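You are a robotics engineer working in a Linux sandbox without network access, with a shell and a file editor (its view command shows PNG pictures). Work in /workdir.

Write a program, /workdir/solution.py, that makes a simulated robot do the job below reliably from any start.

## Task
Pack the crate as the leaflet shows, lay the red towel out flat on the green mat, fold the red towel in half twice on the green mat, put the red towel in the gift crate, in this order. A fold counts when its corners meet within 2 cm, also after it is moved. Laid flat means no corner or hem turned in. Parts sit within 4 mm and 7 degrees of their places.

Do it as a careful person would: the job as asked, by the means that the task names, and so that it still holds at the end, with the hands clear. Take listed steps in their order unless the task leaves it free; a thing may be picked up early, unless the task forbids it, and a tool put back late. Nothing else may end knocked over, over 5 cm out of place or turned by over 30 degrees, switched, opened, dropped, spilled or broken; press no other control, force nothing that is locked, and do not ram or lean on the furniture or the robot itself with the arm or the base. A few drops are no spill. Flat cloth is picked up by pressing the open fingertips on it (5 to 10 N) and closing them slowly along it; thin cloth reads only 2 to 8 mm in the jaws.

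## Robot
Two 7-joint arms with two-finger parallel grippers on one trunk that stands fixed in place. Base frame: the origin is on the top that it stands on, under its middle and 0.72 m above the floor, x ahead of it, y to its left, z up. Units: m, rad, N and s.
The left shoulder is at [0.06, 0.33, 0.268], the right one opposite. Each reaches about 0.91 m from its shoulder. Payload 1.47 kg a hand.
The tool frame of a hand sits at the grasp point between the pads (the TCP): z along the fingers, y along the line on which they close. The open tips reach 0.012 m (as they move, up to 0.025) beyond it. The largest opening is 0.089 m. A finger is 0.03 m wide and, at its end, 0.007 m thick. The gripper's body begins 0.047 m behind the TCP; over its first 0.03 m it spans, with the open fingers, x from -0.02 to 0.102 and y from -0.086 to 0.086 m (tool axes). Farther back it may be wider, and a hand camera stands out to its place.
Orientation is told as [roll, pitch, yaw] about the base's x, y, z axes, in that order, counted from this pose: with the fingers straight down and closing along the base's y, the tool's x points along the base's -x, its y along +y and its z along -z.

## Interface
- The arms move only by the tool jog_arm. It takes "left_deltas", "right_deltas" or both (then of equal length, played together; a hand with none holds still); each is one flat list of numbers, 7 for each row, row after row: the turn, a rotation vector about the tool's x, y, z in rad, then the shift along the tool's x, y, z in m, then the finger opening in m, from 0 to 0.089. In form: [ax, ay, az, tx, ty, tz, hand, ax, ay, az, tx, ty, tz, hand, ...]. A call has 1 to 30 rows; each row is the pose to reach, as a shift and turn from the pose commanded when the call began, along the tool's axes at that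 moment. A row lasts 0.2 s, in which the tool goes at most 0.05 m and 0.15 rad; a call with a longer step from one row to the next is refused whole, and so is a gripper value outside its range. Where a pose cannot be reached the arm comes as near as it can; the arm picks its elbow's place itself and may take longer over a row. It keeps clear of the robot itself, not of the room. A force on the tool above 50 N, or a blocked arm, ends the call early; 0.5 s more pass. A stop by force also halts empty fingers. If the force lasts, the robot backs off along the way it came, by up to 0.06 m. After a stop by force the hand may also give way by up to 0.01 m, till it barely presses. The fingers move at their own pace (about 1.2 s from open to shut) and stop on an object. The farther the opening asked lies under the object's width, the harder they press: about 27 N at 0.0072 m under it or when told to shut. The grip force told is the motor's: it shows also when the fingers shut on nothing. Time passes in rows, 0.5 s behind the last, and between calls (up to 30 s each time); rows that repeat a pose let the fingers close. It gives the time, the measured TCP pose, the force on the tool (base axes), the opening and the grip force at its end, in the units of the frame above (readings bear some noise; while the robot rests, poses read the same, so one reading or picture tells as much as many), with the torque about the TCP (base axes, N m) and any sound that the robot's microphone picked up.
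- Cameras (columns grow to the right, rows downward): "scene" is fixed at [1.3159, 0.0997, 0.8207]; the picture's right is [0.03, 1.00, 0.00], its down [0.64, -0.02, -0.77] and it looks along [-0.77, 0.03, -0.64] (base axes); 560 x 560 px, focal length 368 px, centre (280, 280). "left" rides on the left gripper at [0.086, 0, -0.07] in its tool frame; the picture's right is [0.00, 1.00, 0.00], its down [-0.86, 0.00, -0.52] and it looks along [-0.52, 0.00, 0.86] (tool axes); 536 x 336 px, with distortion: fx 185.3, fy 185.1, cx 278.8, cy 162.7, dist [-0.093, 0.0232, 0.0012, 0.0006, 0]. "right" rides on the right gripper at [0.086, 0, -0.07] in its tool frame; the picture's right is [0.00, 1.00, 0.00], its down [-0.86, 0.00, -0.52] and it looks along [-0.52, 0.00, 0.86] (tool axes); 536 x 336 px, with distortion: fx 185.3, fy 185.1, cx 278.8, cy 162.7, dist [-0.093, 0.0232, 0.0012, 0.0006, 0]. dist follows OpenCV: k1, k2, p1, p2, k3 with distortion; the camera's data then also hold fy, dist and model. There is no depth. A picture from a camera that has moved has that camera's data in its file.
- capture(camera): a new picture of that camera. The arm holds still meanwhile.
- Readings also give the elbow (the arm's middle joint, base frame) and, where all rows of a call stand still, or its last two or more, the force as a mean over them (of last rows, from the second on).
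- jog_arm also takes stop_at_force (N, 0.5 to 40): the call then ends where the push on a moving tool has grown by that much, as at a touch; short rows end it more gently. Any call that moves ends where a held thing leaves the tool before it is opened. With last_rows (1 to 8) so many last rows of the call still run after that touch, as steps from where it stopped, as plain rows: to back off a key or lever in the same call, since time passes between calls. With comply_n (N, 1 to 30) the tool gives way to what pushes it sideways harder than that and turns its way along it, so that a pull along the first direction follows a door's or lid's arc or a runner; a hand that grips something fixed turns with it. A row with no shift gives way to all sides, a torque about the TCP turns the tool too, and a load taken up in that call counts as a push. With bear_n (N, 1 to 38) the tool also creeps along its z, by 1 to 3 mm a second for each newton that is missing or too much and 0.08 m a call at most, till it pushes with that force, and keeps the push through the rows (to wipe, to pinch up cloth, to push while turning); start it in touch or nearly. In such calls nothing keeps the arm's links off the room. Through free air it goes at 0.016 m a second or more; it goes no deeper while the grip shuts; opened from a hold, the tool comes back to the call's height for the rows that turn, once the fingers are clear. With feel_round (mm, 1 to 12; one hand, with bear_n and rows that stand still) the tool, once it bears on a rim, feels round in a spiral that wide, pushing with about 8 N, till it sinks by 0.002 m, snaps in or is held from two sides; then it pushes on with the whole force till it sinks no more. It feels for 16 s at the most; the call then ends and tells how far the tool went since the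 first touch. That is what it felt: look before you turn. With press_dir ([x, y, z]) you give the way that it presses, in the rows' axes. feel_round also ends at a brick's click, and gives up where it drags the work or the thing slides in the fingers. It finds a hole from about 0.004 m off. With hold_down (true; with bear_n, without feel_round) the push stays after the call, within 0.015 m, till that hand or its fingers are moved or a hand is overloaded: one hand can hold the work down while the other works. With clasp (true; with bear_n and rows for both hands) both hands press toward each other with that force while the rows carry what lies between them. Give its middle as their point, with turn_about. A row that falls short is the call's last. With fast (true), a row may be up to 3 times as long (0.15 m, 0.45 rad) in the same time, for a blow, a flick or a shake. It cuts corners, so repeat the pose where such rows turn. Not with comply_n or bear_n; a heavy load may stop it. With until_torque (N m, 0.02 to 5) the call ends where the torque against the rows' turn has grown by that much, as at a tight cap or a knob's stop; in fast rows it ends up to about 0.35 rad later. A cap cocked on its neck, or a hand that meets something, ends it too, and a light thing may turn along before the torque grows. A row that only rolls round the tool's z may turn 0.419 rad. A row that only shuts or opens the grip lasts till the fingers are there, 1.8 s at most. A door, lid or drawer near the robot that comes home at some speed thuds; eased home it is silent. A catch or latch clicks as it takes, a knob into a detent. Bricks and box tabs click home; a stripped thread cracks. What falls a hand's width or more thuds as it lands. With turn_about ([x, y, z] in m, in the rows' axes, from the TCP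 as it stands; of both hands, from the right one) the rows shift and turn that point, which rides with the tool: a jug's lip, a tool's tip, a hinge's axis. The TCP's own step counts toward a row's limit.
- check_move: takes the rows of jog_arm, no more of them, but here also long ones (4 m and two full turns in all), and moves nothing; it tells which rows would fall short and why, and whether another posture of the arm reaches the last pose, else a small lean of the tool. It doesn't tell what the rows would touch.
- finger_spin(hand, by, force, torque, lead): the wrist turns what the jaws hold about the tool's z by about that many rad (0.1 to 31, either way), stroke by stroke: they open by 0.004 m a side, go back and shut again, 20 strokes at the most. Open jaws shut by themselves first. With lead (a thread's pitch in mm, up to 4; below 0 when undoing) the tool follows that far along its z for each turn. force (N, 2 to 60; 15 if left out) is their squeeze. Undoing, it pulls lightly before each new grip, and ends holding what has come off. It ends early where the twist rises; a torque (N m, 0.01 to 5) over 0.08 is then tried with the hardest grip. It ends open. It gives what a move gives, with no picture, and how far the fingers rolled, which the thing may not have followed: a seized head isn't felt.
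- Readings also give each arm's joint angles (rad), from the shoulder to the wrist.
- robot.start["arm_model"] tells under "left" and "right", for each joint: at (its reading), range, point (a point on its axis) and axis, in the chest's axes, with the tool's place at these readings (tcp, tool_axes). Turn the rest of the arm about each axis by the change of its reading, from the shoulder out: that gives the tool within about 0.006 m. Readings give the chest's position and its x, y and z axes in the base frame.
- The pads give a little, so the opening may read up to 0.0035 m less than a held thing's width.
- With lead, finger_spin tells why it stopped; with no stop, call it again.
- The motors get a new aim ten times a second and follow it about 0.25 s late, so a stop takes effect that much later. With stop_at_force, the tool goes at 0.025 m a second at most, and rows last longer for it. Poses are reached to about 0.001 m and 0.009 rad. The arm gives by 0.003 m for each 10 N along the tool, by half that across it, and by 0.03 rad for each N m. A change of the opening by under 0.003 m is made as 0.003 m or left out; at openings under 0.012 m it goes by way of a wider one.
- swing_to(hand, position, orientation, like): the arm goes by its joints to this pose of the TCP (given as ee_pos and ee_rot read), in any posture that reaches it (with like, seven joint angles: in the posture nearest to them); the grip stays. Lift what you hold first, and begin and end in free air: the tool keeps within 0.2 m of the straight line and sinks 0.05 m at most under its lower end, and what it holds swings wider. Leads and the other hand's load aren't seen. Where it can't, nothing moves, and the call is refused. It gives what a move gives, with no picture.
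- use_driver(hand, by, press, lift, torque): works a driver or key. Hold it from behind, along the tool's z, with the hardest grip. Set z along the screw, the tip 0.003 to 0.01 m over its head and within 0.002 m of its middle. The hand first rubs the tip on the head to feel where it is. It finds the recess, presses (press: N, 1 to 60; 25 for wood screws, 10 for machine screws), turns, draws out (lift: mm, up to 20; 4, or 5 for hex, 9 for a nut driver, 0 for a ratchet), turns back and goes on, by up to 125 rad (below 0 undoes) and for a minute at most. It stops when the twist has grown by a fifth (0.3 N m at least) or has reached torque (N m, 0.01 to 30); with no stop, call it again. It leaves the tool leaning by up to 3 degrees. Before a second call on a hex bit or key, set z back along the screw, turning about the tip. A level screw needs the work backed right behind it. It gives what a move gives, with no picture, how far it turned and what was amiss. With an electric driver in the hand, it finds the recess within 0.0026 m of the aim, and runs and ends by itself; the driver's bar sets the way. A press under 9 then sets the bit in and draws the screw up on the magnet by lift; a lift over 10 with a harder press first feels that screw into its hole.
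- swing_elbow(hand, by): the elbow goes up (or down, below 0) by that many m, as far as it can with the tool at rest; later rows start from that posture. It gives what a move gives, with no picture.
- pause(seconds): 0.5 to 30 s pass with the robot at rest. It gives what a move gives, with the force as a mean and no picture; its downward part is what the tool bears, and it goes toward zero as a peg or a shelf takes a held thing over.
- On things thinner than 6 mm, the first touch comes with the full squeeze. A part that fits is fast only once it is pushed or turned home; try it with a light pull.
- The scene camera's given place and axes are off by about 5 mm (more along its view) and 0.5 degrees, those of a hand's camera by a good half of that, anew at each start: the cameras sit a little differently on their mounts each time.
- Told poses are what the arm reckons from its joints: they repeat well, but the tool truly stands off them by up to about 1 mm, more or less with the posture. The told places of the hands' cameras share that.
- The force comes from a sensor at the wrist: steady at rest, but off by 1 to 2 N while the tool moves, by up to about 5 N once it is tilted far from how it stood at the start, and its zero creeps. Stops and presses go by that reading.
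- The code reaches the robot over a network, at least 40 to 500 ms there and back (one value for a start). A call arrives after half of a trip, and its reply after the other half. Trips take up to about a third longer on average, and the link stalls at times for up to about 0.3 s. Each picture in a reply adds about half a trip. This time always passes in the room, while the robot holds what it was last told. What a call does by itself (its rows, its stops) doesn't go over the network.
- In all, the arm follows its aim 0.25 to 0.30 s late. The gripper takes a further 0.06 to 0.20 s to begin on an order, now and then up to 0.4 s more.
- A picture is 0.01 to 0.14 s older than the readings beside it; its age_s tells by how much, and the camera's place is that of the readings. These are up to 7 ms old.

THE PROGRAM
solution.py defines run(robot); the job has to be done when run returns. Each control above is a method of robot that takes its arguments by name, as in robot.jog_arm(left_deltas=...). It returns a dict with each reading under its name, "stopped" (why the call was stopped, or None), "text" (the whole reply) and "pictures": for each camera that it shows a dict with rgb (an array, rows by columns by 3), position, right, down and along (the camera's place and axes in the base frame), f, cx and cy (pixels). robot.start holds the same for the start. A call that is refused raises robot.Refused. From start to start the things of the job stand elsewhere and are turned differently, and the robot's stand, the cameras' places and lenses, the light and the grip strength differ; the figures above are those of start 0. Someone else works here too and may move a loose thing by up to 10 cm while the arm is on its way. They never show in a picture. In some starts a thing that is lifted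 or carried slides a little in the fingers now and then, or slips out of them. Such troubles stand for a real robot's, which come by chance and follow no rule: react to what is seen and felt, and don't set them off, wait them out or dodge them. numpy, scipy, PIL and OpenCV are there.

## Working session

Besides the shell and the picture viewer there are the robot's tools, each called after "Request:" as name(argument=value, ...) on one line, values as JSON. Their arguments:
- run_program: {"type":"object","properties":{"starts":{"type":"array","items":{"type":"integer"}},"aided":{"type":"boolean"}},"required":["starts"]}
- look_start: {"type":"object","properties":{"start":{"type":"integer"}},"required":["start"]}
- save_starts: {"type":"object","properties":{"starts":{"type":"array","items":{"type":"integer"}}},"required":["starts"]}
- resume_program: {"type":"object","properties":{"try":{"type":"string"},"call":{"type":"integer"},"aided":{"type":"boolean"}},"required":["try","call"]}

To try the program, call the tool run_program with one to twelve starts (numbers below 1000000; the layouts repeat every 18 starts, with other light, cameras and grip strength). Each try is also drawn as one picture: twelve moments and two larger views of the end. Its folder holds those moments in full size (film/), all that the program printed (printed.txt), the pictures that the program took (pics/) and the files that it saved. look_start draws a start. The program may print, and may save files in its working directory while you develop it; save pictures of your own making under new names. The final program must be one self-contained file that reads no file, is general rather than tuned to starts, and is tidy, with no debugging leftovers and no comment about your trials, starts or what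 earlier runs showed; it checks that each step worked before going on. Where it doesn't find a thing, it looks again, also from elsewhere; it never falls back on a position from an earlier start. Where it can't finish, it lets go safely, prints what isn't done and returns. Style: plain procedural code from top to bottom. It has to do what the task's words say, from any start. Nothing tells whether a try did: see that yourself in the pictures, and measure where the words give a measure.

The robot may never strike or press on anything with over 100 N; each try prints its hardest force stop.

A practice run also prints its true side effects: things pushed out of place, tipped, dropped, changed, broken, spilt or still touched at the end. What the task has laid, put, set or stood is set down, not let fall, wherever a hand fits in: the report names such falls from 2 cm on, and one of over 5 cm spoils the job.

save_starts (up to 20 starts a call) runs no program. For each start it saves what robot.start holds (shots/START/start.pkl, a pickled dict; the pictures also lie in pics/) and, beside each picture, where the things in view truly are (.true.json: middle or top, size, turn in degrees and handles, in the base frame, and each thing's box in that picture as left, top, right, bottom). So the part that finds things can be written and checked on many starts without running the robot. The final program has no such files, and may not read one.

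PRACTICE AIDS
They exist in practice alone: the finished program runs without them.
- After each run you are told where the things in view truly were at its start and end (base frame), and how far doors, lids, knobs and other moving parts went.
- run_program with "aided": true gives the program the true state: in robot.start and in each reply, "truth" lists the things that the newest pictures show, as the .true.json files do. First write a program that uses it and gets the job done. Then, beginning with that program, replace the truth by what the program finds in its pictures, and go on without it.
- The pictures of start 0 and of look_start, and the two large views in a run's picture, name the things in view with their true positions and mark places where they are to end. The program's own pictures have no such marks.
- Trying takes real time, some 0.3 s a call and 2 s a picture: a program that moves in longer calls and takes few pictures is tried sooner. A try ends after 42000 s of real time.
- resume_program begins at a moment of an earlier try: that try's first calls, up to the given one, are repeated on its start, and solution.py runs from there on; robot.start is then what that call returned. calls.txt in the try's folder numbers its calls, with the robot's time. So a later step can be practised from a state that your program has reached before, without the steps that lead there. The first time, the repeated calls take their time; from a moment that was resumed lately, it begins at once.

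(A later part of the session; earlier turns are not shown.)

```bash
cd /workdir && cat src/e_towel.py
```

```text
# ---------------------------------------------------------------- seeing the towel

TOWEL = np.array([0.395, 0.275])
PITCH = 0.028           # of the flowers in a row; the rows run along the long hems
MAP_CELL = 0.002


def disc(radius):
    return cv2.getStructuringElement(cv2.MORPH_ELLIPSE, (2 * radius + 1,) * 2)


def largest_part(mask):
    parts, count = ndimage.label(mask)
    return parts == 1 + np.argmax(np.bincount(parts.ravel(), minlength=2)[1:])


def cloth_on(picture, points):
    """Which points of a grid with 2 mm between them the towel covers, its white flowers included."""
    hue, saturation, value = np.moveaxis(picture["hsv"], -1, 0)
    red = coloured(picture, "red") & picture["free"]
    pale = (saturation < 0.45) & (value > 0.55) & ~coloured(picture, "green") & picture["free"]
    red, pale = np.moveaxis(sample(np.dstack([red, pale]), project(picture, points)) > 0.5, -1, 0)
    red = cv2.morphologyEx(red.astype(np.uint8), cv2.MORPH_OPEN, disc(1))
    parts, count = ndimage.label(cv2.morphologyEx(pale.astype(np.uint8), cv2.MORPH_OPEN, disc(2)))
    flowers = (np.bincount(parts.ravel()) < 200)[parts]
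    cloth = cv2.morphologyEx(red | flowers, cv2.MORPH_CLOSE, disc(5))
    return ndimage.binary_fill_holes(largest_part(cloth & cv2.dilate(red, disc(7))))


def towel_map(aside=0.0):
    """A grid on the table, the towel's part of it and the picture, taken by the left hand from above."""
    centre = on_mat(0, 0.035)
    eye = at_height(centre, 0.36) + way(aside, 0)
    make_room("left", eye)
    travel("left", *drawn_in("left", *viewpoint(eye, heading(way(0, -1)), 0.2)), 0.2, OPEN)
    cells, picture = grid(centre, 0.4, MAP_CELL) + (MAT_TOP + 0.002) * UP, look("left")
    cloth = cloth_on(picture, cells)
    if cloth.sum() * MAP_CELL ** 2 < 0.005:
        raise Trouble("the towel is not in sight")
    note("map", corners())
    return cells, cloth, picture


def right_angles(cells, cloth):
    """The points where the outline is like a flat corner, each with the way into the cloth and its misfit."""
    offsets = grid((0, 0), 0.032, MAP_CELL)
    apart = np.linalg.norm(offsets, axis=-1)
    ways, misfits = [along(angle) for angle in np.radians(np.arange(0, 360, 6))], []
    for inward in ways:
        wedge = expit((offsets @ inward - np.abs(offsets @ np.cross(UP, inward))) / 0.0007)
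        weights = (apart < 0.033) / (apart + 0.012)
        wrong = cv2.filter2D(cloth.astype(np.float32), -1, weights * (1 - 2 * wedge)) + (weights * wedge).sum()
        misfits.append(wrong / (weights * wedge).sum())
    least, which = np.min(misfits, 0), np.argmin(misfits, 0)
    tips = (least < 0.35) & (least == ndimage.minimum_filter(least, 21))
    return [(tip, ways[number], misfit) for tip, number, misfit in zip(cells[tips], which[tips], least[tips])]


def flowers_on(cells, cloth, picture):
    rgb = sample(picture["rgb"], project(picture, cells))
    pale = rgb[..., 1] / (rgb[..., 0] + 10)
    low, high = np.percentile(pale[cloth], [25, 97])
    pale = np.clip((pale - low) / (high - low), 0, 1) * cloth
    blobs = ndimage.gaussian_filter(pale, 2.0) - ndimage.gaussian_filter(pale, 4.0)
    tops = (blobs == ndimage.maximum_filter(blobs, footprint=disc(5))) & (blobs > 0.12)
    weights = np.maximum(blobs, 0)[..., None] ** 2
    sums = cv2.filter2D(np.dstack([cells * weights, weights]), -1, disc(3) * 1.0)[tops]
    return sums[:, :3] / sums[:, 3:]


def row_share(flowers, start, end, across):
    """The share of a line beside which a row of flowers lies open to view, as along an uncovered long hem."""
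    spots = (flowers - start) @ np.c_[unit(end - start), across]
    spots = spots[(spots[:, 1] > -0.02) & (spots[:, 1] < 0.055)]
    gaps = spots[None] - spots[:, None]
    linked = (np.abs(np.linalg.norm(gaps, axis=-1) - PITCH) < 0.0025) & (gaps[..., 0] > 0.86 * PITCH)
    beyond = np.arange(0.02, norm(end - start) - 0.02, 0.005)[:, None] - spots[linked.any(1), 0]
    return ((beyond > 0) & (beyond < PITCH)).any(1).mean()


def height_at(place, pictures):
    """The height at which both pictures show the same pattern, for what the first shows at a place."""
    eye = camera(pictures[0])[0]
    heights = np.arange(0, 0.08, 0.003)
    patch = (grid(place, 0.018, MAP_CELL) + place[2] * UP).reshape(-1, 3)
    patches = eye + (1 - heights / eye[2])[:, None, None] * (patch - eye)
    reds = [sample(cv2.GaussianBlur(coloured(picture, "red") * 1.0, (0, 0), 1.0), project(picture, patches))
            for picture in pictures]
    return heights[np.argmin(((reds[0] - reds[1]) ** 2).sum(1))]


def frame_of(cells, cloth):
    """The middle of the least rectangle round the towel, its axes (the first along the mat) and its sides."""
    near = state["mat"][2]
    middle, sides, angle = cv2.minAreaRect(cells[cloth][:, :2].astype(np.float32))
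    yaw = near + wrap(np.radians(angle) - near, np.pi / 2)
    axes = np.array([along(yaw), along(yaw - np.pi / 2)])
    spread = cells[cloth] @ axes.T
    low, high = np.percentile(spread, [1.5, 98.5], axis=0)
    return at_height((low + high) / 2 @ axes, MAT_TOP), axes, (high - low) / 0.97


# ---------------------------------------------------------------- taking hold of it

PRESS = 6.5
RIDGE = 0.013           # how far the fingers close while they press
TIP_DEPTH = 0.018       # of a pinch across a corner, from its tip
NO_LEAN = np.zeros(3)


def reaching(hand, place, facing, lean=NO_LEAN, level=False):
    """Fingers down with the camera on the side of facing, tipped by lean and as the reach asks.

    With level, the reach does not lift one fingertip above the other.
    """
    out = facing if level else unit(at_height(place - SHOULDER[hand], 0))
    for more in sorted(np.arange(-1.3, 1.31, 0.05), key=lambda more: abs(more - 0.01)):
        axes = tool_axes(heading(-facing), lean + more * out)
        body = min((place + axes @ [x, y, -0.047])[2] for x, y in ((0, 0.086), (0, -0.086), (0.102, 0)))
        if 0.205 < wrist_reach(hand, place, axes) < (0.71 if level else 0.66) and body > 0.015:
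            return axes
    raise Trouble(f"the {hand} hand cannot reach the towel")


def can_pinch(hand, place):
    """Whether a place is in reach, and clear of the crate, the leaflet and the table's edge."""
    u, v = (place - on_mat(0, 0)) @ np.c_[way(1, 0), way(0, 1)]
    return 0.17 < norm((place - SHOULDER[hand])[:2]) < 0.72 and -0.25 < u < 0.205 and -0.19 < v < 0.185


def clear_away(hand):
    back_off(hand)
    if hand == "right" and aim(hand)[0][2] < SAFE_HEIGHT - 0.01:
        stand_by(hand)
    else:
        park(hand)


def make_room(hand, place):
    """Sends the other hand away if it is idle and near a place that this one is to go to."""
    other = OTHER[hand]
    if not holds_cloth(other) and norm((aim(other)[0] - place)[:2]) < 0.27:
        clear_away(other)


def approach(hand, place, axes, width):
    """Goes to a pose low over the mat; from far off, by way of the place past the leaflet."""
    make_room(hand, place)
    if hand == "right" and norm((aim(hand)[0] - on_mat(0, 0))[:2]) > 0.45:
        stand_by(hand)
    travel(hand, place, axes, 0.12, width)


def shut_on_cloth(hand):
    """Fingers that meet a thick fold stop too soon; a second bite holds it firmly."""
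    set_fingers(hand, 0.0)
    if grip_force(hand) < 18:
        set_fingers(hand, opening(hand) + 0.005)
        set_fingers(hand, 0.0)


def touch_mat(hand, tips):
    """Lowers fingertips that reach that far beyond the grasp point till they touch the cloth."""
    return descend(hand, tips + 0.015, 3.0) or descend(hand, tips - 0.008, 3.0, step=0.0015)


def gather(hand, middle, facing, span, above=0.045, toward=NO_LEAN):
    """Presses the open fingertips on the cloth to both sides of middle, and closes them along it."""
    axes = reaching(hand, at_height(middle, 0.03), facing, level=True)

    def row(width, z):
        return at_height(middle, z) + (span - width) / 2 * toward - tip_length(width) * axes[:, 2], axes, width

    approach(hand, *row(span, above))
    touch_mat(hand, tip_length(span))
    widths = [span, span, *np.linspace(span, RIDGE, max(int(span / 0.006), 6)), RIDGE]
    for _ in range(2):
        z = (aim(hand)[0] + tip_length(opening(hand)) * axes[:, 2])[2]
        play({hand: [row(width, z) for width in widths]}, bear_n=PRESS, press_dir=list(-axes[2]))
        widths = [width for width in widths if width < opening(hand) - 0.004]
        if "left the tool" not in (state["now"]["stopped"] or "") or not widths:
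            break
    rise(hand, aim(hand)[0][2] + 0.0065)     # the table's drag would hold the fingers back
    shut_on_cloth(hand)
    rise(hand, aim(hand)[0][2] + 0.01)
    note("gathered", hand, mm(middle), opening(hand), grip_force(hand))


def holds_cloth(hand):
    return state["asked"][hand] == 0 and opening(hand) > 0.0004


def pinch(hand, middle, facing, span, **options):
    if not can_pinch(hand, middle):
        raise Trouble(f"the {hand} hand cannot reach the towel")
    for more in (0.0, 0.008):
        gather(hand, middle + more * unit(on_mat(0, 0) - middle), facing, min(span + more, OPEN), **options)
        if opening(hand) > 0.0014:
            return
    raise Trouble(f"the {hand} hand did not get hold of the towel")


def carry(goals, step=0.03):
    """Moves hands that hold the towel together, in straight lines, to their (place, axes)."""
    count = max(len(line(aim(hand), goal, step)) for hand, goal in goals.items())
    stopped = play({hand: line(aim(hand), goal, count=count) for hand, goal in goals.items()})
    if stopped or not all(map(holds_cloth, goals)):
        raise Trouble("the towel could not be carried on")
    for hand in goals:
        raise_elbow(hand)


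def facing_of(hand):
    return -along(yaw_and_lean(aim(hand)[1])[0])


def overhang(axes):
    """How far the lean of a hand takes the cloth in its fingertips off the place under the grasp point."""
    return 0.02 * (axes[:, 2] + UP)


def held_at(hand):
    return aim(hand)[0] + overhang(aim(hand)[1])


def hold_out(right, direction, length, step=0.03, facings=None):
    """Carries the towel till the right hand holds it at right and the left one that far from there.

    The hands turn with the line between them, unless they are told which way to face.
    """
    twist = turn((heading(direction) - heading(held_at("left") - held_at("right"))) * UP)
    facings, goals = facings or [twist @ facing_of(hand) for hand in HANDS], {}
    for hand, place, facing in zip(HANDS, (right + length * unit(direction), right), facings):
        axes = reaching(hand, place, facing)
        goals[hand] = place - overhang(axes), axes
    carry(goals, step)


def tighten(step=0.01):
    """Draws the hands apart till the towel pulls at them; gives the length of cloth between them."""
    direction = unit(held_at("left") - held_at("right"))
    slack = (force("right") - force("left")) @ direction / 2
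    while norm(held_at("left") - held_at("right")) < norm(TOWEL):
        move("left", aim("left")[0] + step * direction)
        if not all(map(holds_cloth, HANDS)):
            break
        if (force("right") - force("left")) @ direction / 2 > slack + 0.9:
            note("taut", round(norm(held_at("left") - held_at("right")), 3), corners())
            return norm(held_at("left") - held_at("right"))
    raise Trouble("the towel does not hang from both hands")


def let_go(hands=HANDS, width=0.04):
    play({hand: [(*aim(hand), width)] for hand in hands})
    play({hand: line(aim(hand), (aim(hand)[0] - 0.07 * aim(hand)[1][:, 2], aim(hand)[1]), count=3)
          for hand in hands})


def back_off(hand):
    """Takes a hand that leans toward its own base outward, to where it can stand upright."""
    place, axes = aim(hand)
    out = at_height(place - SHOULDER[hand], 0)
    if norm(out) < 0.26:
        move(hand, at_height(SHOULDER[hand] + 0.26 * unit(out), max(place[2], 0.12)))


def put_down():
    """Lays whatever the hands still hold of the towel on the mat, and takes the right arm out of the way."""
    lifted = [hand for hand in HANDS if holds_cloth(hand) and aim(hand)[0][2] > 0.09]
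    if len(lifted) == 2:
        for z in (0.35, 0.06):
            play({hand: line(aim(hand), (place, reaching(hand, place, facing_of(hand))), count=25)
                  for hand, place in zip(HANDS, (on_mat(0.07, 0.07, z), on_mat(-0.14, -0.11, z)))})
    for hand in HANDS[::-1]:
        if lifted != [hand] and state["asked"][hand] < 0.03:
            let_go([hand])
    if lifted != ["right"]:
        clear_away("right")
    if lifted != ["left"]:
        back_off("left")
    if len(lifted) == 1:
        drag_out(lifted[0])
    if lifted == ["right"]:
        clear_away("right")


def drag_out(hand):
    """Trails the towel down along the mat with one hand, so that its lowest corner comes to lie free."""
    start, end = ((-0.14, 0.04), (0.15, 0.07)) if hand == "left" else ((-0.05, 0.1), (-0.1, -0.15))
    facing = way(0, 1) if hand == "left" else way(1, 0)
    park(OTHER[hand])
    move(hand, *raised(hand, *aim(hand), 0.48))
    for place in (on_mat(*start, 0.48), on_mat(*start, 0.33), on_mat(*end, 0.05)):
        travel(hand, place, reaching(hand, place, facing), 0.0)
    let_go([hand], 0.06)


# ---------------------------------------------------------------- laying it flat

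ROUNDS = 40
CORNERS = np.array([[1, -1], [-1, -1], [1, 1], [-1, 1]])    # near left, near right, far left, far right
FLAT_GAPS = np.array([0.0105, 0.0105, 0.0075, 0.0075])      # the corners that were held keep a slight curl
HANGING_END = 0.44   # the height at which the right hand takes the end of the hanging towel


def base_in_way():
    """Whether the left arm's base stands right by the mat; else the mat's far side is hard to reach."""
    return distance_of("left", state["mat"]) < 0.45


def hanging_place(z):
    return on_mat(-0.15, 0.02, z) if base_in_way() else on_mat(0.08, -0.1, z)


def pointing(hand):
    """The way that a hand points when it holds the towel in the air."""
    return bearing_of(hand, hanging_place(0)) - (hand == "left") * (1.0 if base_in_way() else 0.35)


def level_hand(hand, lean=1.4):
    return tool_axes(pointing(hand) + np.pi, lean * along(pointing(hand)))


def hanging_tips(picture, top):
    """The towel's points that seem to hang farthest from top, taken to lie in the upright plane under it."""
    eye = camera(picture)[0]
    across = np.cross(UP, unit(at_height(top - eye, 0)))
    plane = (top + np.arange(-0.2, 0.2, MAP_CELL)[:, None] * across
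             - np.arange(0, 0.65, MAP_CELL)[:, None, None] * UP)
    cloth = cloth_on(picture, plane)
    if cloth.sum() < 200 or plane[cloth][:, 2].max() < eye[2] - 0.05:
        return []
    apart = np.linalg.norm(plane - top, axis=-1) * cloth
    tips = (apart == ndimage.maximum_filter(apart, 11)) & (apart > apart.max() - 0.05)
    return list(plane[tips][np.argsort(-apart[tips])])


def matched_point(pictures, seen):
    """Moves a point along the last picture's line of sight to where all show the same pattern round it."""
    eye = camera(pictures[-1])[0]
    offsets = grid((0, 0), 0.04, MAP_CELL).reshape(-1, 3)
    patch = seen + offsets[:, :1] * np.cross(UP, unit(seen - eye)) + offsets[:, 1:2] * UP
    scales = np.arange(0.45, 1.55, 0.01)
    patches = eye + scales[:, None, None] * (patch - eye)
    reds = [sample(cv2.GaussianBlur(coloured(picture, "red") * 1.0, (0, 0), 2.5), project(picture, patches))
            for picture in pictures]
    weights = np.exp(-(offsets ** 2).sum(1) / (2 * 0.016 ** 2))
    unlike = sum((red - reds[-1]) ** 2 @ weights for red in reds[:-1])
    return eye + scales[np.argmin(unlike)] * (seen - eye)


def lowest_corner():
    """Lowers the hanging towel till its end is in front of the right hand, and finds that corner."""
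    ahead, aside = along(pointing("right")), along(pointing("right") + np.pi / 2)
    view = hanging_place(HANGING_END) - 0.17 * ahead
    travel("right", view, level_hand("right"), 0.0, OPEN)
    for _ in range(4):
        tips = hanging_tips(look("right"), pose("left")[0])
        down = min(tips[0][2] - HANGING_END if tips else 0.12, aim("left")[0][2] - HANGING_END - 0.2)
        if down < 0.025:
            break
        carry({"left": (aim("left")[0] - down * UP, aim("left")[1])}, step=0.015)
    top, pictures = pose("left")[0], []
    for side in (-0.05, 0.05, 0.0):
        move("right", view + side * aside)
        pictures.append(look("right"))
    tips = hanging_tips(pictures[-1], top)
    if not tips:
        raise Trouble("the towel does not hang from the hand")
    return max((matched_point(pictures, tip) for tip in tips), key=lambda tip: norm(tip - top))


def take_lowest():
    """Takes the lowest corner of the towel that the left hand holds up; gives the length between."""
    for _ in range(3):
        state["now"] = state["robot"].pause(seconds=2.0)
        tip = lowest_corner()
        length = norm(pose("left")[0] - tip)
        note("lowest", mm(tip), length, corners())
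        if length < 0.28:
            raise Trouble("the towel hangs in a bunch")
        grip = tip + 0.012 * UP
        lean = np.interp(grip[2], [0.33, 0.41, 0.5], [1.1, 1.4, 1.6])     # keeps the wrist above the leaflet
        before = grip - 0.09 * along(pointing("right"))
        move("right", before, level_hand("right", lean))
        move("right", grip, step=0.02)
        shut_on_cloth("right")
        if holds_cloth("right"):
            return length
        move("right", before, width=OPEN)
    raise Trouble("the hanging corner was missed")


def pinch_corner(hand, tip, inward):
    """Takes a corner by its two hems. The left camera looks away from its base, the right one at the cloth."""
    facing = inward * np.sign(inward @ (tip - SHOULDER[hand])) if hand == "left" else inward
    pinch(hand, tip + TIP_DEPTH * inward, facing, 0.075, above=0.07)


def take_free_corner(cells, cloth, picture):
    """The left hand takes the point of the outline that is most like a corner lying alone on the mat."""
    pictures, middle = [picture, towel_map(0.12)[2]], cells[cloth].mean(0)

    def doubt(corner):
        tip, inward, misfit = corner
        return (height_at(tip + 0.012 * inward, pictures) + 0.07 * misfit - 0.1 * norm(tip - middle)
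                + 0.01 * times_tried(tip))

    free = [corner for corner in right_angles(cells, cloth) if can_pinch("left", corner[0] + TIP_DEPTH * corner[1])]
    if not free:
        inner = cells[cv2.erode(cloth.astype(np.uint8), disc(5)) > 0]
        nearest = min(inner, key=lambda cell: norm(cell - on_mat(0, 0.05)))
        free = [(nearest, unit(middle - on_mat(0, 0.05)), 1.0)]
    tip, inward, _ = min(free, key=doubt)
    state["tried"].append(tip)
    pinch_corner("left", tip, inward)


def lay_down(right, direction, length, drop, last=0.0):
    """Trails the towel, which hangs down by drop, toward the robot, till right is only last away.

    One that is not laid out in full lands farther off, so that its lower hem is still drawn smooth.
    """
    back = np.cross(direction, UP)
    path = (drop, drop + 0.1, 0.03), (drop, drop, 0.02), (0.05, 0.065, 0.02)
    if last:
        path = (drop + 0.055, drop + 0.1, 0.03), (drop + 0.055, drop, 0.02), (0.2, 0.17, 0.02), (last, 0.16, 0.02)
    for far, z, step in (*path, (last, 0.038, 0.012)):
        hold_out(at_height(right + far * back, z), direction, length, step)
    note("laid", corners())


def lay_by_diagonal(view):
    """Hangs the towel up by a corner, takes the lowest one too, and lays it down doubled between them.

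    The right hand keeps its corner.
    """
    start, end, slant = (-0.22, -0.1), (-0.235, -0.175), way(1, 0)
    if base_in_way():
        start, end, slant = (-0.28, -0.07), (-0.125, -0.22), way(0.64, 0.77)
    take_free_corner(*view)
    travel("left", hanging_place(0.87), level_hand("left", 1.55), 0.5)
    length = take_lowest()
    hold_out(on_mat(*start, 0.38), slant, max(length - 0.07, 0.25), facings=(-slant, slant))
    lay_down(on_mat(*end), slant, tighten() - 0.022, 0.22)
    let_go(["left"], 0.05)
    back_off("left")


def arms_clear(right, left):
    """Whether the right hand gets to its place without coming under the left arm."""
    arm = at_height(left - SHOULDER["left"], 0)
    out = at_height(right - SHOULDER["left"], 0)
    return norm(out - np.clip(out @ arm / (arm @ arm), 0, 1) * arm) > 0.15 and np.cross(out, arm)[2] > 0


def open_hem(cells, cloth, picture):
    """The ends, right and left, of the best long hem that no other layer covers, and the way across it."""
    flowers, corners_seen = flowers_on(cells, cloth, picture), right_angles(cells, cloth)
    ends = {hand: [end for end in corners_seen if can_pinch(hand, end[0] + TIP_DEPTH * end[1])
                   and times_tried(end[0]) < 2] for hand in HANDS}
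    if holds_cloth("right"):
        held = at_height(aim("right")[0], cells[0, 0, 2])
        ends["right"] = [end for end in ends["right"] if norm(end[0] - held) > 0.1]
        ends["right"].append((held, unit(cells[cloth].mean(0) - held), None))
    best, least = None, 0.5
    for right, left in product(ends["right"], ends["left"]):
        length, hem = norm(left[0] - right[0]), unit(left[0] - right[0])
        if 0.29 < length < 0.41 and min(right[1] @ hem, -left[1] @ hem) > 0.3 and arms_clear(right[0], left[0]):
            across = np.cross(UP, hem) * np.sign(np.cross(hem, right[1] + left[1])[2])
            share = row_share(flowers, right[0], left[0], across)
            far = ((right[0] + left[0]) / 2 - on_mat(0, 0)) @ way(-0.5, 0.87)
            doubt = 0.7 * (1 - share) + left[2] + (right[2] or 0.13) + 1.5 * max(0, 0.375 - length) - 0.8 * far
            note("pair", mm(right[0]), mm(left[0]), round(share, 2), round(doubt, 2)) if share > 0.5 else 0
            if share > 0.65 and doubt < least:
                best, least = (right, left, across), doubt
    return best


def flat_hem(right, left):
    """Whether a hem lies at its full length between two clean corners."""
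    return (norm(left[0] - right[0]) > TOWEL[0] - 0.016 and max(left[2], right[2] or 1.0) < 0.15
            and abs(left[1] @ right[1]) < 0.4)


def lay_by_hem(right, left, across):
    """Hangs the towel up by a long hem and lays it down, which leaves the other long hem flat and free.

    Taken by such a flat hem, it is laid in its place on the mat; else askew, where both hands reach.
    """
    length, hem, flat = norm(left[0] - right[0]), unit(left[0] - right[0]), flat_hem(right, left)
    note("hem", mm(right[0]), mm(left[0]), flat)
    state["tried"] += [left[0]]
    if holds_cloth("right") and right[2]:
        let_go(["right"])
    for hand, (tip, inward, misfit), side in (("left", left, -1), ("right", right, 1)):
        if flat:
            pinch(hand, tip + 0.017 * side * hem + 0.014 * across, side * hem, 0.04)
        elif misfit:
            pinch_corner(hand, tip, inward)
    carry({hand: raised(hand, *aim(hand), 0.2) for hand in HANDS})
    state["tried"] = []
    if flat:
        hold_out(on_mat(-0.19, -0.02, 0.36), way(0.93, 0.37), length - 0.048)
        length = tighten(0.005) - 0.001
        lay_down(on_mat(-0.008 - length / 2, -0.075), way(1, 0.03), length, 0.258)
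    else:
        hold_out(on_mat(-0.2, -0.06, 0.43), way(0.75, 0.66), length - 0.05)
        end, slant = ((-0.1, -0.215), 0.4) if base_in_way() else ((-0.175, -0.195), 0.1)
        lay_down(on_mat(*end), unit(way(1, slant)), tighten() - 0.01, 0.255, 0.09)
    let_go(width=0.05)
    back_off("left")
    stand_by("right")


def smooth_corner(hand, corner, inward, facing):
    """Strokes a corner's tip outward with the shut fingers and pats it down."""
    axes = reaching(hand, at_height(corner, 0.03), facing)
    lowest = 0.007 * abs(axes[2, 1]) + 0.015 * abs(axes[2, 0])

    def above(depth, gap):
        return at_height(corner + depth * inward, MAT_TOP + lowest + gap) - tip_length(0) * axes[:, 2]

    approach(hand, above(0.13, 0.06), axes, 0.0)
    move(hand, above(0.11, 0.005), step=0.015)
    move(hand, above(0.008, 0.004), step=0.01)
    descend(hand, above(0, -0.008)[2], 3.0, step=0.001)
    move(hand, aim(hand)[0] - 0.06 * axes[:, 2])
    note("smoothed", hand, mm(corner), corners())


def smooth_hem(right, left, across):
    """Strokes out the left end of a hem, which is apt to curl."""
    hem = unit(left[0] - right[0])
    missing, inward = np.clip(TOWEL[0] - norm(left[0] - right[0]), 0.0, 0.035), unit(0.4 * across - hem)
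    smooth_corner("left", left[0] + missing * hem + 0.008 * across, inward, -inward)


def smooth_corners(cells, cloth, gaps):
    """Strokes out the corners that are amiss."""
    middle, axes, _ = frame_of(cells, cloth)
    far = np.percentile((cells[cloth] - middle) @ axes[1], 98.5) + 0.004
    for side, end in CORNERS[gaps > 0.85 * FLAT_GAPS]:
        corner = middle + side * (TOWEL[0] / 2 - 0.008) * axes[0] + (far - (end < 0) * TOWEL[1]) * axes[1]
        hand = "right" if side < 0 and (end < 0 or not base_in_way()) else "left"
        inward = -unit(end * axes[1] + 0.3 * side * axes[0])
        while distance_of(hand, corner) < 0.09:
            corner = corner + 0.002 * inward
        smooth_corner(hand, corner, inward, axes[1])
        back_off(hand)
        if hand == "right":
            stand_by(hand)


def corner_gaps(cells, cloth):
    """How much is missing from each corner of the towel's outline or, at a near one, from its width."""
    middle, axes, sides = frame_of(cells, cloth)
    gaps = []
    for signs in CORNERS:
        out = signs * ((cells[cloth] - middle) @ axes.T) - sides / 2
        width = np.clip(1 - abs(out[:, 0] + 0.028) / 0.02, 0, 1).sum() * MAP_CELL ** 2 / 0.02
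        out = out[(out > -0.06).all(1)]
        gap = (out.max(0).sum() - out.sum(1).max()) / 2 ** 0.5 if len(out) else 1.0
        gaps.append(max(gap, (signs[1] < 0) * (TOWEL[1] - width)))
    return np.array(gaps)


def spread_out(cells, cloth, short):
    """Whether the towel lies on the mat as a rectangle that lacks no more than short of its length and width."""
    middle, _, sides = frame_of(cells, cloth)
    full = cloth.sum() * MAP_CELL ** 2 / sides.prod()
    if full > 0.9: note("spread", mm(middle), sides, round(full, 3), corner_gaps(cells, cloth))
    extent = np.abs((cells[cloth] - on_mat(0, 0)) @ np.c_[way(1, 0), way(0, 1)]).max(0)
    return (sides > TOWEL - short).all() and full > 0.95 and (extent < np.array(MAT_SIZE) / 2 + 0.015).all()


def lay_out():
    """Goes on spreading the towel till it lies flat; gives its map."""
    smoothed, lays, troubled = 0, 0, False
    for _ in range(ROUNDS):
        try:
            if troubled:
                put_down()
            troubled, held = False, holds_cloth("right")
            view = cells, cloth, _ = towel_map(0.03 if held else 0.0)
            if not held and spread_out(cells, cloth, np.array([0.02, 0.04])):
                gaps = np.where(CORNERS[:, 0] > 0, *(corner_gaps(*towel_map(aside)[:2]) for aside in (0.16, -0.16)))
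                note("gaps", gaps)
                if spread_out(cells, cloth, 0.016) and (gaps < FLAT_GAPS + 0.0016 * smoothed).all():
                    return view
                if smoothed < 2:
                    smoothed += 1
                    smooth_corners(cells, cloth, gaps)
                    continue
            hem = open_hem(*view)
            if hem and hem[0][2] and not flat_hem(*hem[:2]) and not smoothed:
                smoothed = 1
                smooth_hem(*hem)
                continue
            smoothed, lays = 0, lays + 1
            if hem and (lays < 5 or flat_hem(*hem[:2])):
                lay_by_hem(*hem)
            elif held:
                put_down()
            else:
                lays = 0
                lay_by_diagonal(view)
        except Trouble as trouble:
            print("Once more:", trouble)
            note("TROUBLE", trouble, corners())
            troubled = True
    raise Trouble("the towel could not be laid flat")
```

```bash
cd /workdir && cat src/a_motion.py && cat dev/t4.py && cat at.sh dev/sum.sh
```

```text
"""Packs the gift crate, lays the towel flat, folds it twice and puts it into the crate."""
from itertools import product

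import cv2
import numpy as np
from scipy import ndimage
from scipy.optimize import least_squares
from scipy.spatial.transform import Rotation
from scipy.special import expit

UP = np.array([0.0, 0.0, 1.0])
DOWN_POSE = np.diag([-1.0, 1.0, -1.0])      # tool axes at roll = pitch = yaw = 0
CAMERA_AT = np.array([0.086, 0.0, -0.07])   # hand camera, in the tool frame
HANDS = ("left", "right")
OTHER = {"left": "right", "right": "left"}
SHOULDER = {"left": np.array([0.06, 0.33, 0.268]), "right": np.array([0.06, -0.33, 0.268])}
JOINT_SENSE = {"left": -1, "right": 1}     # the arms mirror each other
OPEN = 0.089
WRIST = 0.247          # how far the wrist lies behind the grasp point
CARRY_HEIGHT = 0.19    # of a hand that takes a part over the others
SAFE_HEIGHT = 0.34     # of a hand that passes over the leaflet

state = {}      # the robot, its last readings, the openings asked and what was found so far


class Trouble(Exception):
    """A step could not be finished."""


# ---------------------------------------------------------------- geometry

def turn(vector):
    return cv2.Rodrigues(np.asarray(vector, float))[0]


def turn_between(a, b):
    """Rotation vector, in base axes, that takes the axes a to the axes b."""
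    return Rotation.from_matrix(b @ a.T).as_rotvec()


def along(angle):
    return np.array([np.cos(angle), np.sin(angle), 0.0])


def heading(vector):
    return np.arctan2(vector[1], vector[0])


def norm(vector):
    return float(np.linalg.norm(vector))


def unit(vector):
    return vector / max(norm(vector), 1e-9)


def wrap(angle, period=2 * np.pi):
    return (angle + period / 2) % period - period / 2


def at_height(point, z):
    return np.array([point[0], point[1], z])


def tool_axes(yaw, lean=(0, 0, 0)):
    """Fingers down at that yaw, then tipped toward the level vector lean by its length."""
    return turn(np.cross(lean, UP)) @ turn(yaw * UP) @ DOWN_POSE


def yaw_and_lean(axes):
    fingers = axes[:, 2]
    lean = unit(at_height(fingers, 0)) * np.arccos(np.clip(-fingers[2], -1, 1))
    return heading(-(turn(np.cross(UP, lean)) @ axes)[:, 0]), lean


# ---------------------------------------------------------------- moving the arms

def pose(hand):
    now = state["now"]
    axes = Rotation.from_euler("xyz", now[hand + "_ee_rot"]).as_matrix() @ DOWN_POSE
    return np.array(now[hand + "_ee_pos"]), axes


def aim(hand):
    return state["aim"].get(hand) or pose(hand)


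def opening(hand):
    return state["now"][hand + "_gripper_width"]


def grip_force(hand):
    return state["now"][hand + "_grip_force"]


def force(hand):
    return np.array(state["now"][hand + "_force"])


def wrench(hand):
    return np.array([state["now"][hand + "_force"], state["now"][hand + "_ft_torque"]])


def tip_length(width):
    """How far the fingertips reach beyond the grasp point at an opening."""
    return np.interp(width, [0.015, 0.03, 0.045, 0.06, 0.075, OPEN], [0.025, 0.0247, 0.0235, 0.0212, 0.0172, 0.012])


def bearing_of(hand, place):
    return heading(place[:2] - SHOULDER[hand][:2])


def distance_of(hand, place):
    return norm(place[:2] - SHOULDER[hand][:2])


def wrist_reach(hand, place, axes):
    return norm(place - WRIST * axes[:, 2] - SHOULDER[hand])


def cramped(hand, place, axes):
    """Whether a pose brings the wrist so near the shoulder that the elbow has to swing down."""
    return wrist_reach(hand, place, axes) < 0.2


def deltas(hand, rows):
    """Rows of (place, axes, opening) in the form that the arm takes; turns may pass half a round."""
    (here, axes), flat, last = aim(hand), [], np.zeros(3)
    for place, row_axes, width in rows:
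        twist = axes.T @ turn_between(axes, row_axes)
        last = min(twist, twist - 2 * np.pi * unit(twist), key=lambda other: norm(other - last))
        flat += [*last, *(axes.T @ (place - here)), width]
    return {hand + "_deltas": [float(value) for value in flat]}


def play(paths, **options):
    """Runs rows of (place, axes[, opening]) for one or both hands; tells whether it was stopped."""
    if any(cramped(hand, *row[:2]) and not cramped(hand, *aim(hand)) for hand in paths for row in paths[hand]):
        raise Trouble("a hand would come too near its own base")
    count = max(len(rows) for rows in paths.values())
    for first in range(0, count, 30):
        orders = {}
        for hand, rows in paths.items():
            part = []
            for row in (rows + rows[-1:] * count)[first:min(first + 30, count)]:
                if len(row) > 2:
                    state["asked"][hand] = row[2]
                part.append((*row[:2], state["asked"][hand]))
            orders.update(deltas(hand, part))
            state["aim"][hand] = part[-1][:2]
        state["now"] = state["robot"].jog_arm(**orders, **options)
        for hand in paths:
            follow_aim(hand, bool(state["now"]["stopped"] or "bear_n" in options))
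        if state["now"]["stopped"] or "out of reach" in state["now"]["text"]:
            return True
    return False


def follow_aim(hand, lost):
    """Keeps track of the commanded pose, which the readings only show in coarse steps."""
    (place, axes), (true_place, true_axes) = aim(hand), pose(hand)
    shift, twist = true_place - place, turn_between(axes, true_axes)
    lost = lost or norm(shift) > 0.01 or norm(twist) > 0.06
    share = 1.0 if lost else 0.2 if norm(force(hand)) < 1.5 else 0.0
    state["aim"][hand] = place + share * shift, turn(share * twist) @ axes


def line(start, end, step=0.04, count=None):
    shift, twist = end[0] - start[0], turn_between(start[1], end[1])
    count = count or int(max(norm(shift) / step, norm(twist) / 0.13)) + 1
    return [(start[0] + shift * k / count, turn(twist * k / count) @ start[1])
            for k in range(1, count + 1)]


def polar(hand, place, axes):
    """A pose about the shoulder. The yaw is counted so that the last joint never meets its stop."""
    out = place - SHOULDER[hand]
    bearing = heading(out)
    yaw, lean = yaw_and_lean(axes)
    return np.r_[norm(out[:2]), bearing, place[2], (yaw - bearing) % (2 * np.pi),
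                 (turn(-bearing * UP) @ lean)[:2]]


def arc(hand, start, end, straight=False):
    """Rows that lead round the arm's own base; with straight, they leave the line only where the base is near."""
    a, b = polar(hand, *start), polar(hand, *end)
    wrist = np.pi - JOINT_SENSE[hand] * state["now"][hand + "_joint angles"][6]
    a[3] = wrist + wrap(a[3] - wrist)
    for count in range(1, 300):
        rows = []
        for k in range(count + 1):
            reach, bearing, z, yaw, lean_x, lean_y = a + (b - a) * k / count
            if straight:
                chord = start[0] + (end[0] - start[0]) * k / count
                reach, bearing = max(distance_of(hand, chord), min(reach, 0.28)), bearing_of(hand, chord)
            rows.append((at_height(SHOULDER[hand] + reach * along(bearing), z),
                         tool_axes(yaw + bearing, turn(bearing * UP) @ [lean_x, lean_y, 0])))
        if all(norm(q[0] - p[0]) < 0.04 and norm(turn_between(p[1], q[1])) < 0.13
               for p, q in zip(rows, rows[1:])):
            return rows[1:]


def move(hand, place, axes=None, width=None, step=0.04, **options):
    if width is not None:
        state["asked"][hand] = width
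    start = aim(hand)
    return play({hand: line(start, (place, start[1] if axes is None else axes), step)}, **options)


def drawn_in(hand, place, axes, most=0.7):
    """A pose, drawn toward the base if the arm would else be stretched."""
    while wrist_reach(hand, place, axes) > most and distance_of(hand, place) > 0.3:
        place = place - 0.01 * along(bearing_of(hand, place))
    return place, axes


def raised(hand, place, axes, height):
    return drawn_in(hand, at_height(place, max(height, place[2])), axes, max(0.66, wrist_reach(hand, place, axes)))


def travel(hand, place, axes, height=None, width=None):
    """Up to a clear height, round the base, and down to the place. A part is carried over the table."""
    if width is not None:
        state["asked"][hand] = width
    mend_posture(hand)
    start = aim(hand)
    if height is None:
        height = max(CARRY_HEIGHT, start[0][2])
    lifted, above = raised(hand, *start, height), raised(hand, place, axes, height)
    rows = line(start, lifted) if height > start[0][2] + 0.002 else []
    rows += arc(hand, lifted, above, straight=bool(state["places"]) and grip_force(hand) > 5)
    rows += line(above, (place, axes)) if above[0][2] > place[2] + 0.002 else []
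    if play({hand: rows}):
        raise Trouble(state["now"]["stopped"] or f"the {hand} arm does not reach that far")
    raise_elbow(hand)


def descend(hand, z, touch, step=0.005):
    """Straight down to z, or till the push has grown by touch; tells whether it met something."""
    place, axes = aim(hand)
    touched = move(hand, at_height(place, z), step=step, stop_at_force=touch)
    if touched:
        place, axes = line((place, axes), pose(hand), count=2)[0]
        state["aim"][hand] = at_height(place, pose(hand)[0][2]), axes
    return touched


def rise(hand, z):
    move(hand, at_height(aim(hand)[0], max(z, aim(hand)[0][2])))


def set_fingers(hand, width):
    play({hand: [(*aim(hand), width)]})


def can_reach(hand, place, axes):
    rows = arc(hand, aim(hand), (at_height(place, max(place[2], 0.15)), axes))
    rows = rows[::-1][::len(rows) // 10 + 1][::-1] + [(place, axes)]
    orders = deltas(hand, [(*row, state["asked"][hand]) for row in rows])
    return "short" not in state["robot"].check_move(**orders)["text"]


def wrist_turn(hand, place, yaw):
    """How far a yaw at that place turns the wrist from the middle of its range."""
    return abs(wrap(yaw - bearing_of(hand, place) - np.pi))


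def come_to_rest(hand):
    """An arm that has swung by its joints still moves a little when the call ends."""
    state["now"] = state["robot"].pause(seconds=1.0)
    follow_aim(hand, True)


def raise_elbow(hand):
    """Brings an elbow that has swung out sideways back over the line from shoulder to wrist."""
    place, axes = pose(hand)
    sideways = np.cross(UP, unit(at_height(place - WRIST * axes[:, 2] - SHOULDER[hand], 0)))
    if abs((np.array(state["now"][hand + "_elbow"]) - SHOULDER[hand]) @ sideways) > 0.06:
        state["robot"].swing_elbow(hand=hand, by=0.3)
        come_to_rest(hand)


def mend_posture(hand):
    """Turns back an upper arm that has swung round its shoulder: from there the elbow would sink."""
    if abs(state["now"][hand + "_joint angles"][2]) < np.pi / 2:
        return
    out = at_height(aim(hand)[0] - SHOULDER[hand], 0)
    rise(hand, 0.2)
    move(hand, aim(hand)[0] + max(0.0, 0.34 - norm(out)) * unit(out))
    now, joints = state["now"], state["now"][hand + "_joint angles"]
    like = [float(JOINT_SENSE[hand] * heading(out)), 0.0, 0.0, joints[3], 0.0, joints[5], joints[6]]
    try:
        state["robot"].swing_to(hand=hand, position=list(now[hand + "_ee_pos"]),
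                                orientation=list(now[hand + "_ee_rot"]), like=like)
    except state["robot"].Refused:
        return
    come_to_rest(hand)
from off import *
rows=[]
for run in sys.argv[1:]:
    N=noted(run,r'^# (FLAT|FOLD|edge)',3); ims=[]
    def top(f,c,hu,hv,z,n=300):
        p=load(f); u=np.linspace(hu,-hu,int(n*hu/hv)); v=np.linspace(hv,-hv,n)
        P=on_mat(*c,z)+u[None,:,None]*way(1,0)+v[:,None,None]*way(0,1); uv=project(p,P).astype(np.float32)
        return cv2.remap(cv2.imread(f),uv[...,0],uv[...,1],cv2.INTER_CUBIC)
    g=lambda k:[n for n in N if k in n[0]]
    ims=[top(g('FLAT')[0][2][0],(-0.01,0.035),0.22,0.165,0.002),top(g('FOLD')[0][2][-1],(-0.12,0.015),0.128,0.096,0.005),top(g('edge')[0][2][-1],(-0.12,0.015),0.128,0.096,0.005),top(g('FOLD')[-1][2][-1],(0.39,0.065),0.128,0.096,0.008)]
    rows.append(np.hstack(ims))
cv2.imwrite('/workdir/viz/a.png',np.vstack(rows))
#!/bin/bash
# ./at.sh RUN from to [width]
awk -v a=$2 -v b=$3 '/^[0-9]/{n=$1} n>=a && n<=b' runs/$1/log.txt | grep -v "capture\|every row is in reach" | sed 's/ jog_a t=[0-9.]* ([0-9]*)//; s/ T=\[[^]]*\]//; s/, /,/g' | ( [ -z "$Q" ] && sed 's/ q=\[[^]]*\]//' || cat ) | cut -c1-${4:-170}
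#!/bin/bash
# sum.sh RUN regex width
for d in runs/$1; do echo "== ${d#runs/}"; awk -v rx="^# ($2)" -v w=${3:-110} '/^[0-9]/{c=$1} $0~rx{print c, substr($0,3,w)}' $d/log.txt | sed 's/  */ /g' | uniq -f1; done
```

```bash
cd /workdir && for s in 1034 1035 1039 1036 1040; do dev/sum.sh "141_start$s" 'FLAT|ONCE|FOLD|edge|gathered|slide|STOWED' 230 | awk '/FLAT/{p=1} p' | head -24; echo; done
```

```text
336 FLAT ('(189,168,1) (-207,161,1) (-195,-111,9) (190,-98,10)', 1.0, 0.014)
345 gathered left (170,32,0) 0.0024 22.8
355 gathered right (-185,26,0) 0.0024 22.7
362 ONCE ('(178,85,2) (-216,76,2) (-218,75,1) (176,81,1)', 0.48, 0.029)
385 FOLD (-119,19,0) [-0.0004 -0.0011] 1.0 [0.1379 0.1393 0.0045 0.0041] ('(-218,75,1) (1,1,2) (-6,0,8) (-1,-1,13)', 12, 0.019)
387 edge (-22,26,0) 0.02
396 gathered left (-28,26,0) 0.0012 17.9
402 FOLD (-119,19,0) [-0.001 -0.0005] 0.999 [0.1366 0.1401 0.0046 0.0036] ('(-218,75,1) (1,1,2) (-6,0,8) (1,-1,13)', 12, 0.021)
404 edge (-21,26,0) 0.017
411 gathered left (-26,26,0) 0.0009 22.8
415 FOLD (-118,18,0) [-0.001 -0.0013] 1.0 [0.1373 0.14 0.0048 0.0051] ('(-218,75,1) (1,1,2) (-4,0,8) (4,-2,13)', 13, 0.019)
417 edge (-21,26,0) 0.023
426 gathered left (-29,25,0) 0.0021 23.1
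430 FOLD (-119,19,0) [-0.0024 -0.001 ] 0.994 [0.1398 0.1373 0.0099 0.004 ] ('(-218,75,1) (1,1,2) (-5,-1,8) (14,-1,13)', 20, 0.025)
432 edge (-27,29,0) 0.015
439 gathered left (-31,29,0) 0.0021 22.8
443 FOLD (-119,19,0) [-0.0024 -0.0024] 0.998 [0.1413 0.1394 0.006 0.0049] ('(-218,75,1) (1,1,2) (-5,-2,7) (16,-1,13)', 22, 0.026)
445 edge (-27,27,0) 0.02
452 gathered left (-33,26,0) 0.0024 22.7
458 FOLD (-119,19,0) [-0.0047 -0.0014] 0.996 [0.1406 0.1382 0.0079 0.0045] ('(-218,75,1) (1,1,2) (-5,-2,7) (16,0,13)', 21, 0.025)
460 edge (-28,28,0) 0.026
467 gathered left (-37,27,0) 0.0021 23.2
473 FOLD (-122,18,0) [-0.008 -0.0008] 0.986 [0.1392 0.1373 0.0128 0.0049] ('(-218,75,1) (1,1,3) (-6,-1,7) (20,1,13)', 26, 0.029)
475 edge (-36,28,0) 0.034

363 FLAT ('(182,174,1) (-214,166,1) (-207,-109,7) (178,-99,1)', 1.0, 0.018)
372 gathered left (165,38,0) 0.0024 26.0
380 gathered right (-192,29,0) 0.0024 26.2
389 ONCE ('(177,83,9) (-220,72,3) (-219,76,1) (175,83,7)', 0.48, 0.028)
412 FOLD (-121,17,0) [-0.0001 -0.0016] 1.0 [0.1374 0.1394 0.0052 0.0048] ('(-219,76,1) (0,0,3) (-5,-1,4) (4,3,5)', 10, 0.018)
414 edge (-23,22,0) 0.02
421 gathered left (-29,22,0) 0.0009 26.3
427 FOLD (-120,17,0) [-0.0004 -0.0011] 1.0 [0.1377 0.1395 0.0042 0.0043] ('(-219,76,1) (-1,-1,3) (-5,-1,4) (4,3,5)', 10, 0.02)
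429 edge (-23,22,0) 0.017
436 gathered left (-27,21,0) 0.0012 25.7
440 FOLD (-120,17,0) [-0.0022 -0.0008] 0.996 [0.1369 0.1395 0.004 0.0049] ('(-219,76,1) (-1,-1,3) (-4,-1,4) (8,2,5)', 12, 0.02)
442 edge (-23,23,0) 0.023
449 gathered left (-31,22,0) 0.0021 25.8
453 FOLD (-121,17,0) [-0.0047 -0.0016] 0.998 [0.1407 0.1393 0.0055 0.0056] ('(-219,76,1) (-1,-1,3) (-4,-1,5) (18,4,5)', 23, 0.03)
455 edge (-29,22,0) 0.015
462 gathered left (-33,21,0) 0.0021 26.3
468 FOLD (-120,16,0) [-0.0042 -0.0019] 0.999 [0.141 0.1393 0.0066 0.0054] ('(-219,76,1) (-1,-1,3) (-4,-1,5) (20,4,5)', 25, 0.03)
470 edge (-29,21,0) 0.02
477 gathered left (-35,21,0) 0.0021 25.7
483 FOLD (-121,17,0) [-0.0058 -0.002 ] 0.996 [0.1405 0.1395 0.0069 0.0043] ('(-219,76,1) (-1,-1,3) (-4,-1,5) (21,5,5)', 26, 0.027)
485 edge (-32,21,0) 0.026
494 gathered left (-41,21,0) 0.0033 25.9
517 FOLD (401,61,0) [ 0.0066 -0.0021] 0.993 [0.1392 0.1394 0.004 0.0073] ('(294,121,3) (0,0,5) (-2,-5,7) (40,7,6)', 43, 0.034)
517 slide (294,115,8) [0.006 0.012] 0.73

769 FLAT ('(-208,-102,16) (183,-84,20) (185,173,1) (-208,167,1)', 0.98, 0.023)
776 gathered left (166,36,0) 0.0024 28.4
786 gathered right (-188,29,0) 0.0024 27.6
799 ONCE ('(-222,75,1) (174,84,1) (178,84,3) (-220,76,2)', 0.48, 0.03)
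822 FOLD (-120,16,0) [-0.0026 0. ] 0.997 [0.1372 0.138 0.0043 0.0075] ('(-222,75,1) (2,1,2) (-8,-16,8) (11,5,16)', 29, 0.027)
824 edge (-24,23,0) 0.02
831 gathered left (-30,22,0) 0.0008 28.3
835 FOLD (-119,17,0) [-0.0024 0.0002] 0.998 [0.1363 0.137 0.0058 0.0082] ('(-222,75,1) (2,1,2) (-7,-16,10) (13,6,16)', 30, 0.027)
837 edge (-24,22,0) 0.017
844 gathered left (-28,22,0) 0.0008 27.8
848 FOLD (-119,17,0) [-0.0025 -0.0001] 0.998 [0.1374 0.1364 0.0045 0.0074] ('(-222,75,1) (2,1,2) (-6,-15,12) (13,6,16)', 29, 0.026)
850 edge (-22,23,0) 0.023
859 gathered left (-30,22,0) 0.0019 28.1
863 FOLD (-120,18,0) [-0.0055 -0.0013] 0.995 [0.1397 0.1371 0.0075 0.0088] ('(-223,75,1) (3,1,2) (-4,-12,16) (23,8,14)', 33, 0.026)
865 edge (-32,23,0) 0.015
874 gathered left (-35,22,0) 0.0019 21.6
878 FOLD (-119,18,0) [-0.0064 -0.0009] 0.991 [0.139 0.1363 0.0059 0.0099] ('(-223,75,1) (2,1,2) (-4,-13,16) (23,8,14)', 34, 0.028)
880 edge (-33,22,0) 0.02

572 FLAT ('(-218,157,6) (176,175,1) (189,-101,6) (-204,-112,13)', 1.0, 0.016)
581 gathered left (163,37,0) 0.0023 19.7
591 gathered right (-194,21,0) 0.0023 19.9
600 ONCE ('(-217,75,8) (178,75,1) (182,73,1) (-214,74,1)', 0.48, 0.03)
623 FOLD (-122,14,0) [ 0.0026 -0.0028] 1.001 [0.1362 0.1405 0.0059 0.0049] ('(-214,74,1) (-4,-1,6) (-4,1,8) (-9,1,10)', 13, 0.027)
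625 edge (-25,18,0) 0.02
634 gathered left (-31,18,0) 0.0044 28.0
655 FOLD (394,61,0) [ 0.0024 -0.0025] 0.999 [0.1368 0.1404 0.0045 0.0014] ('(298,121,3) (-1,0,7) (-5,2,10) (-4,3,13)', 11, 0.021)
655 slide (293,123,8) [ 0. -0.002] 0.94
655 STOWED

336 FLAT ('(189,174,1) (-207,161,1) (-195,-112,5) (193,-92,15)', 1.0, 0.018)
345 gathered left (171,37,0) 0.0024 28.2
355 gathered right (-183,26,0) 0.0024 27.5
362 ONCE ('(178,86,2) (-218,74,3) (-218,77,1) (178,81,1)', 0.48, 0.029)
385 FOLD (-122,17,0) [ 0.0018 -0.0005] 0.997 [0.1367 0.1405 0.0046 0.0038] ('(-218,77,1) (-1,-5,2) (-8,-1,5) (-4,-1,13)', 13, 0.02)
387 edge (-26,22,0) 0.02
396 gathered left (-32,22,0) 0.0043 28.0
417 FOLD (395,67,0) [ 0.0021 -0.002 ] 0.998 [0.1391 0.1409 0.0035 0.0033] ('(302,134,3) (-1,-3,4) (-5,1,8) (-3,-3,16)', 14, 0.023)
417 slide (297,133,8) [0. 0.] 0.97
417 STOWED
```

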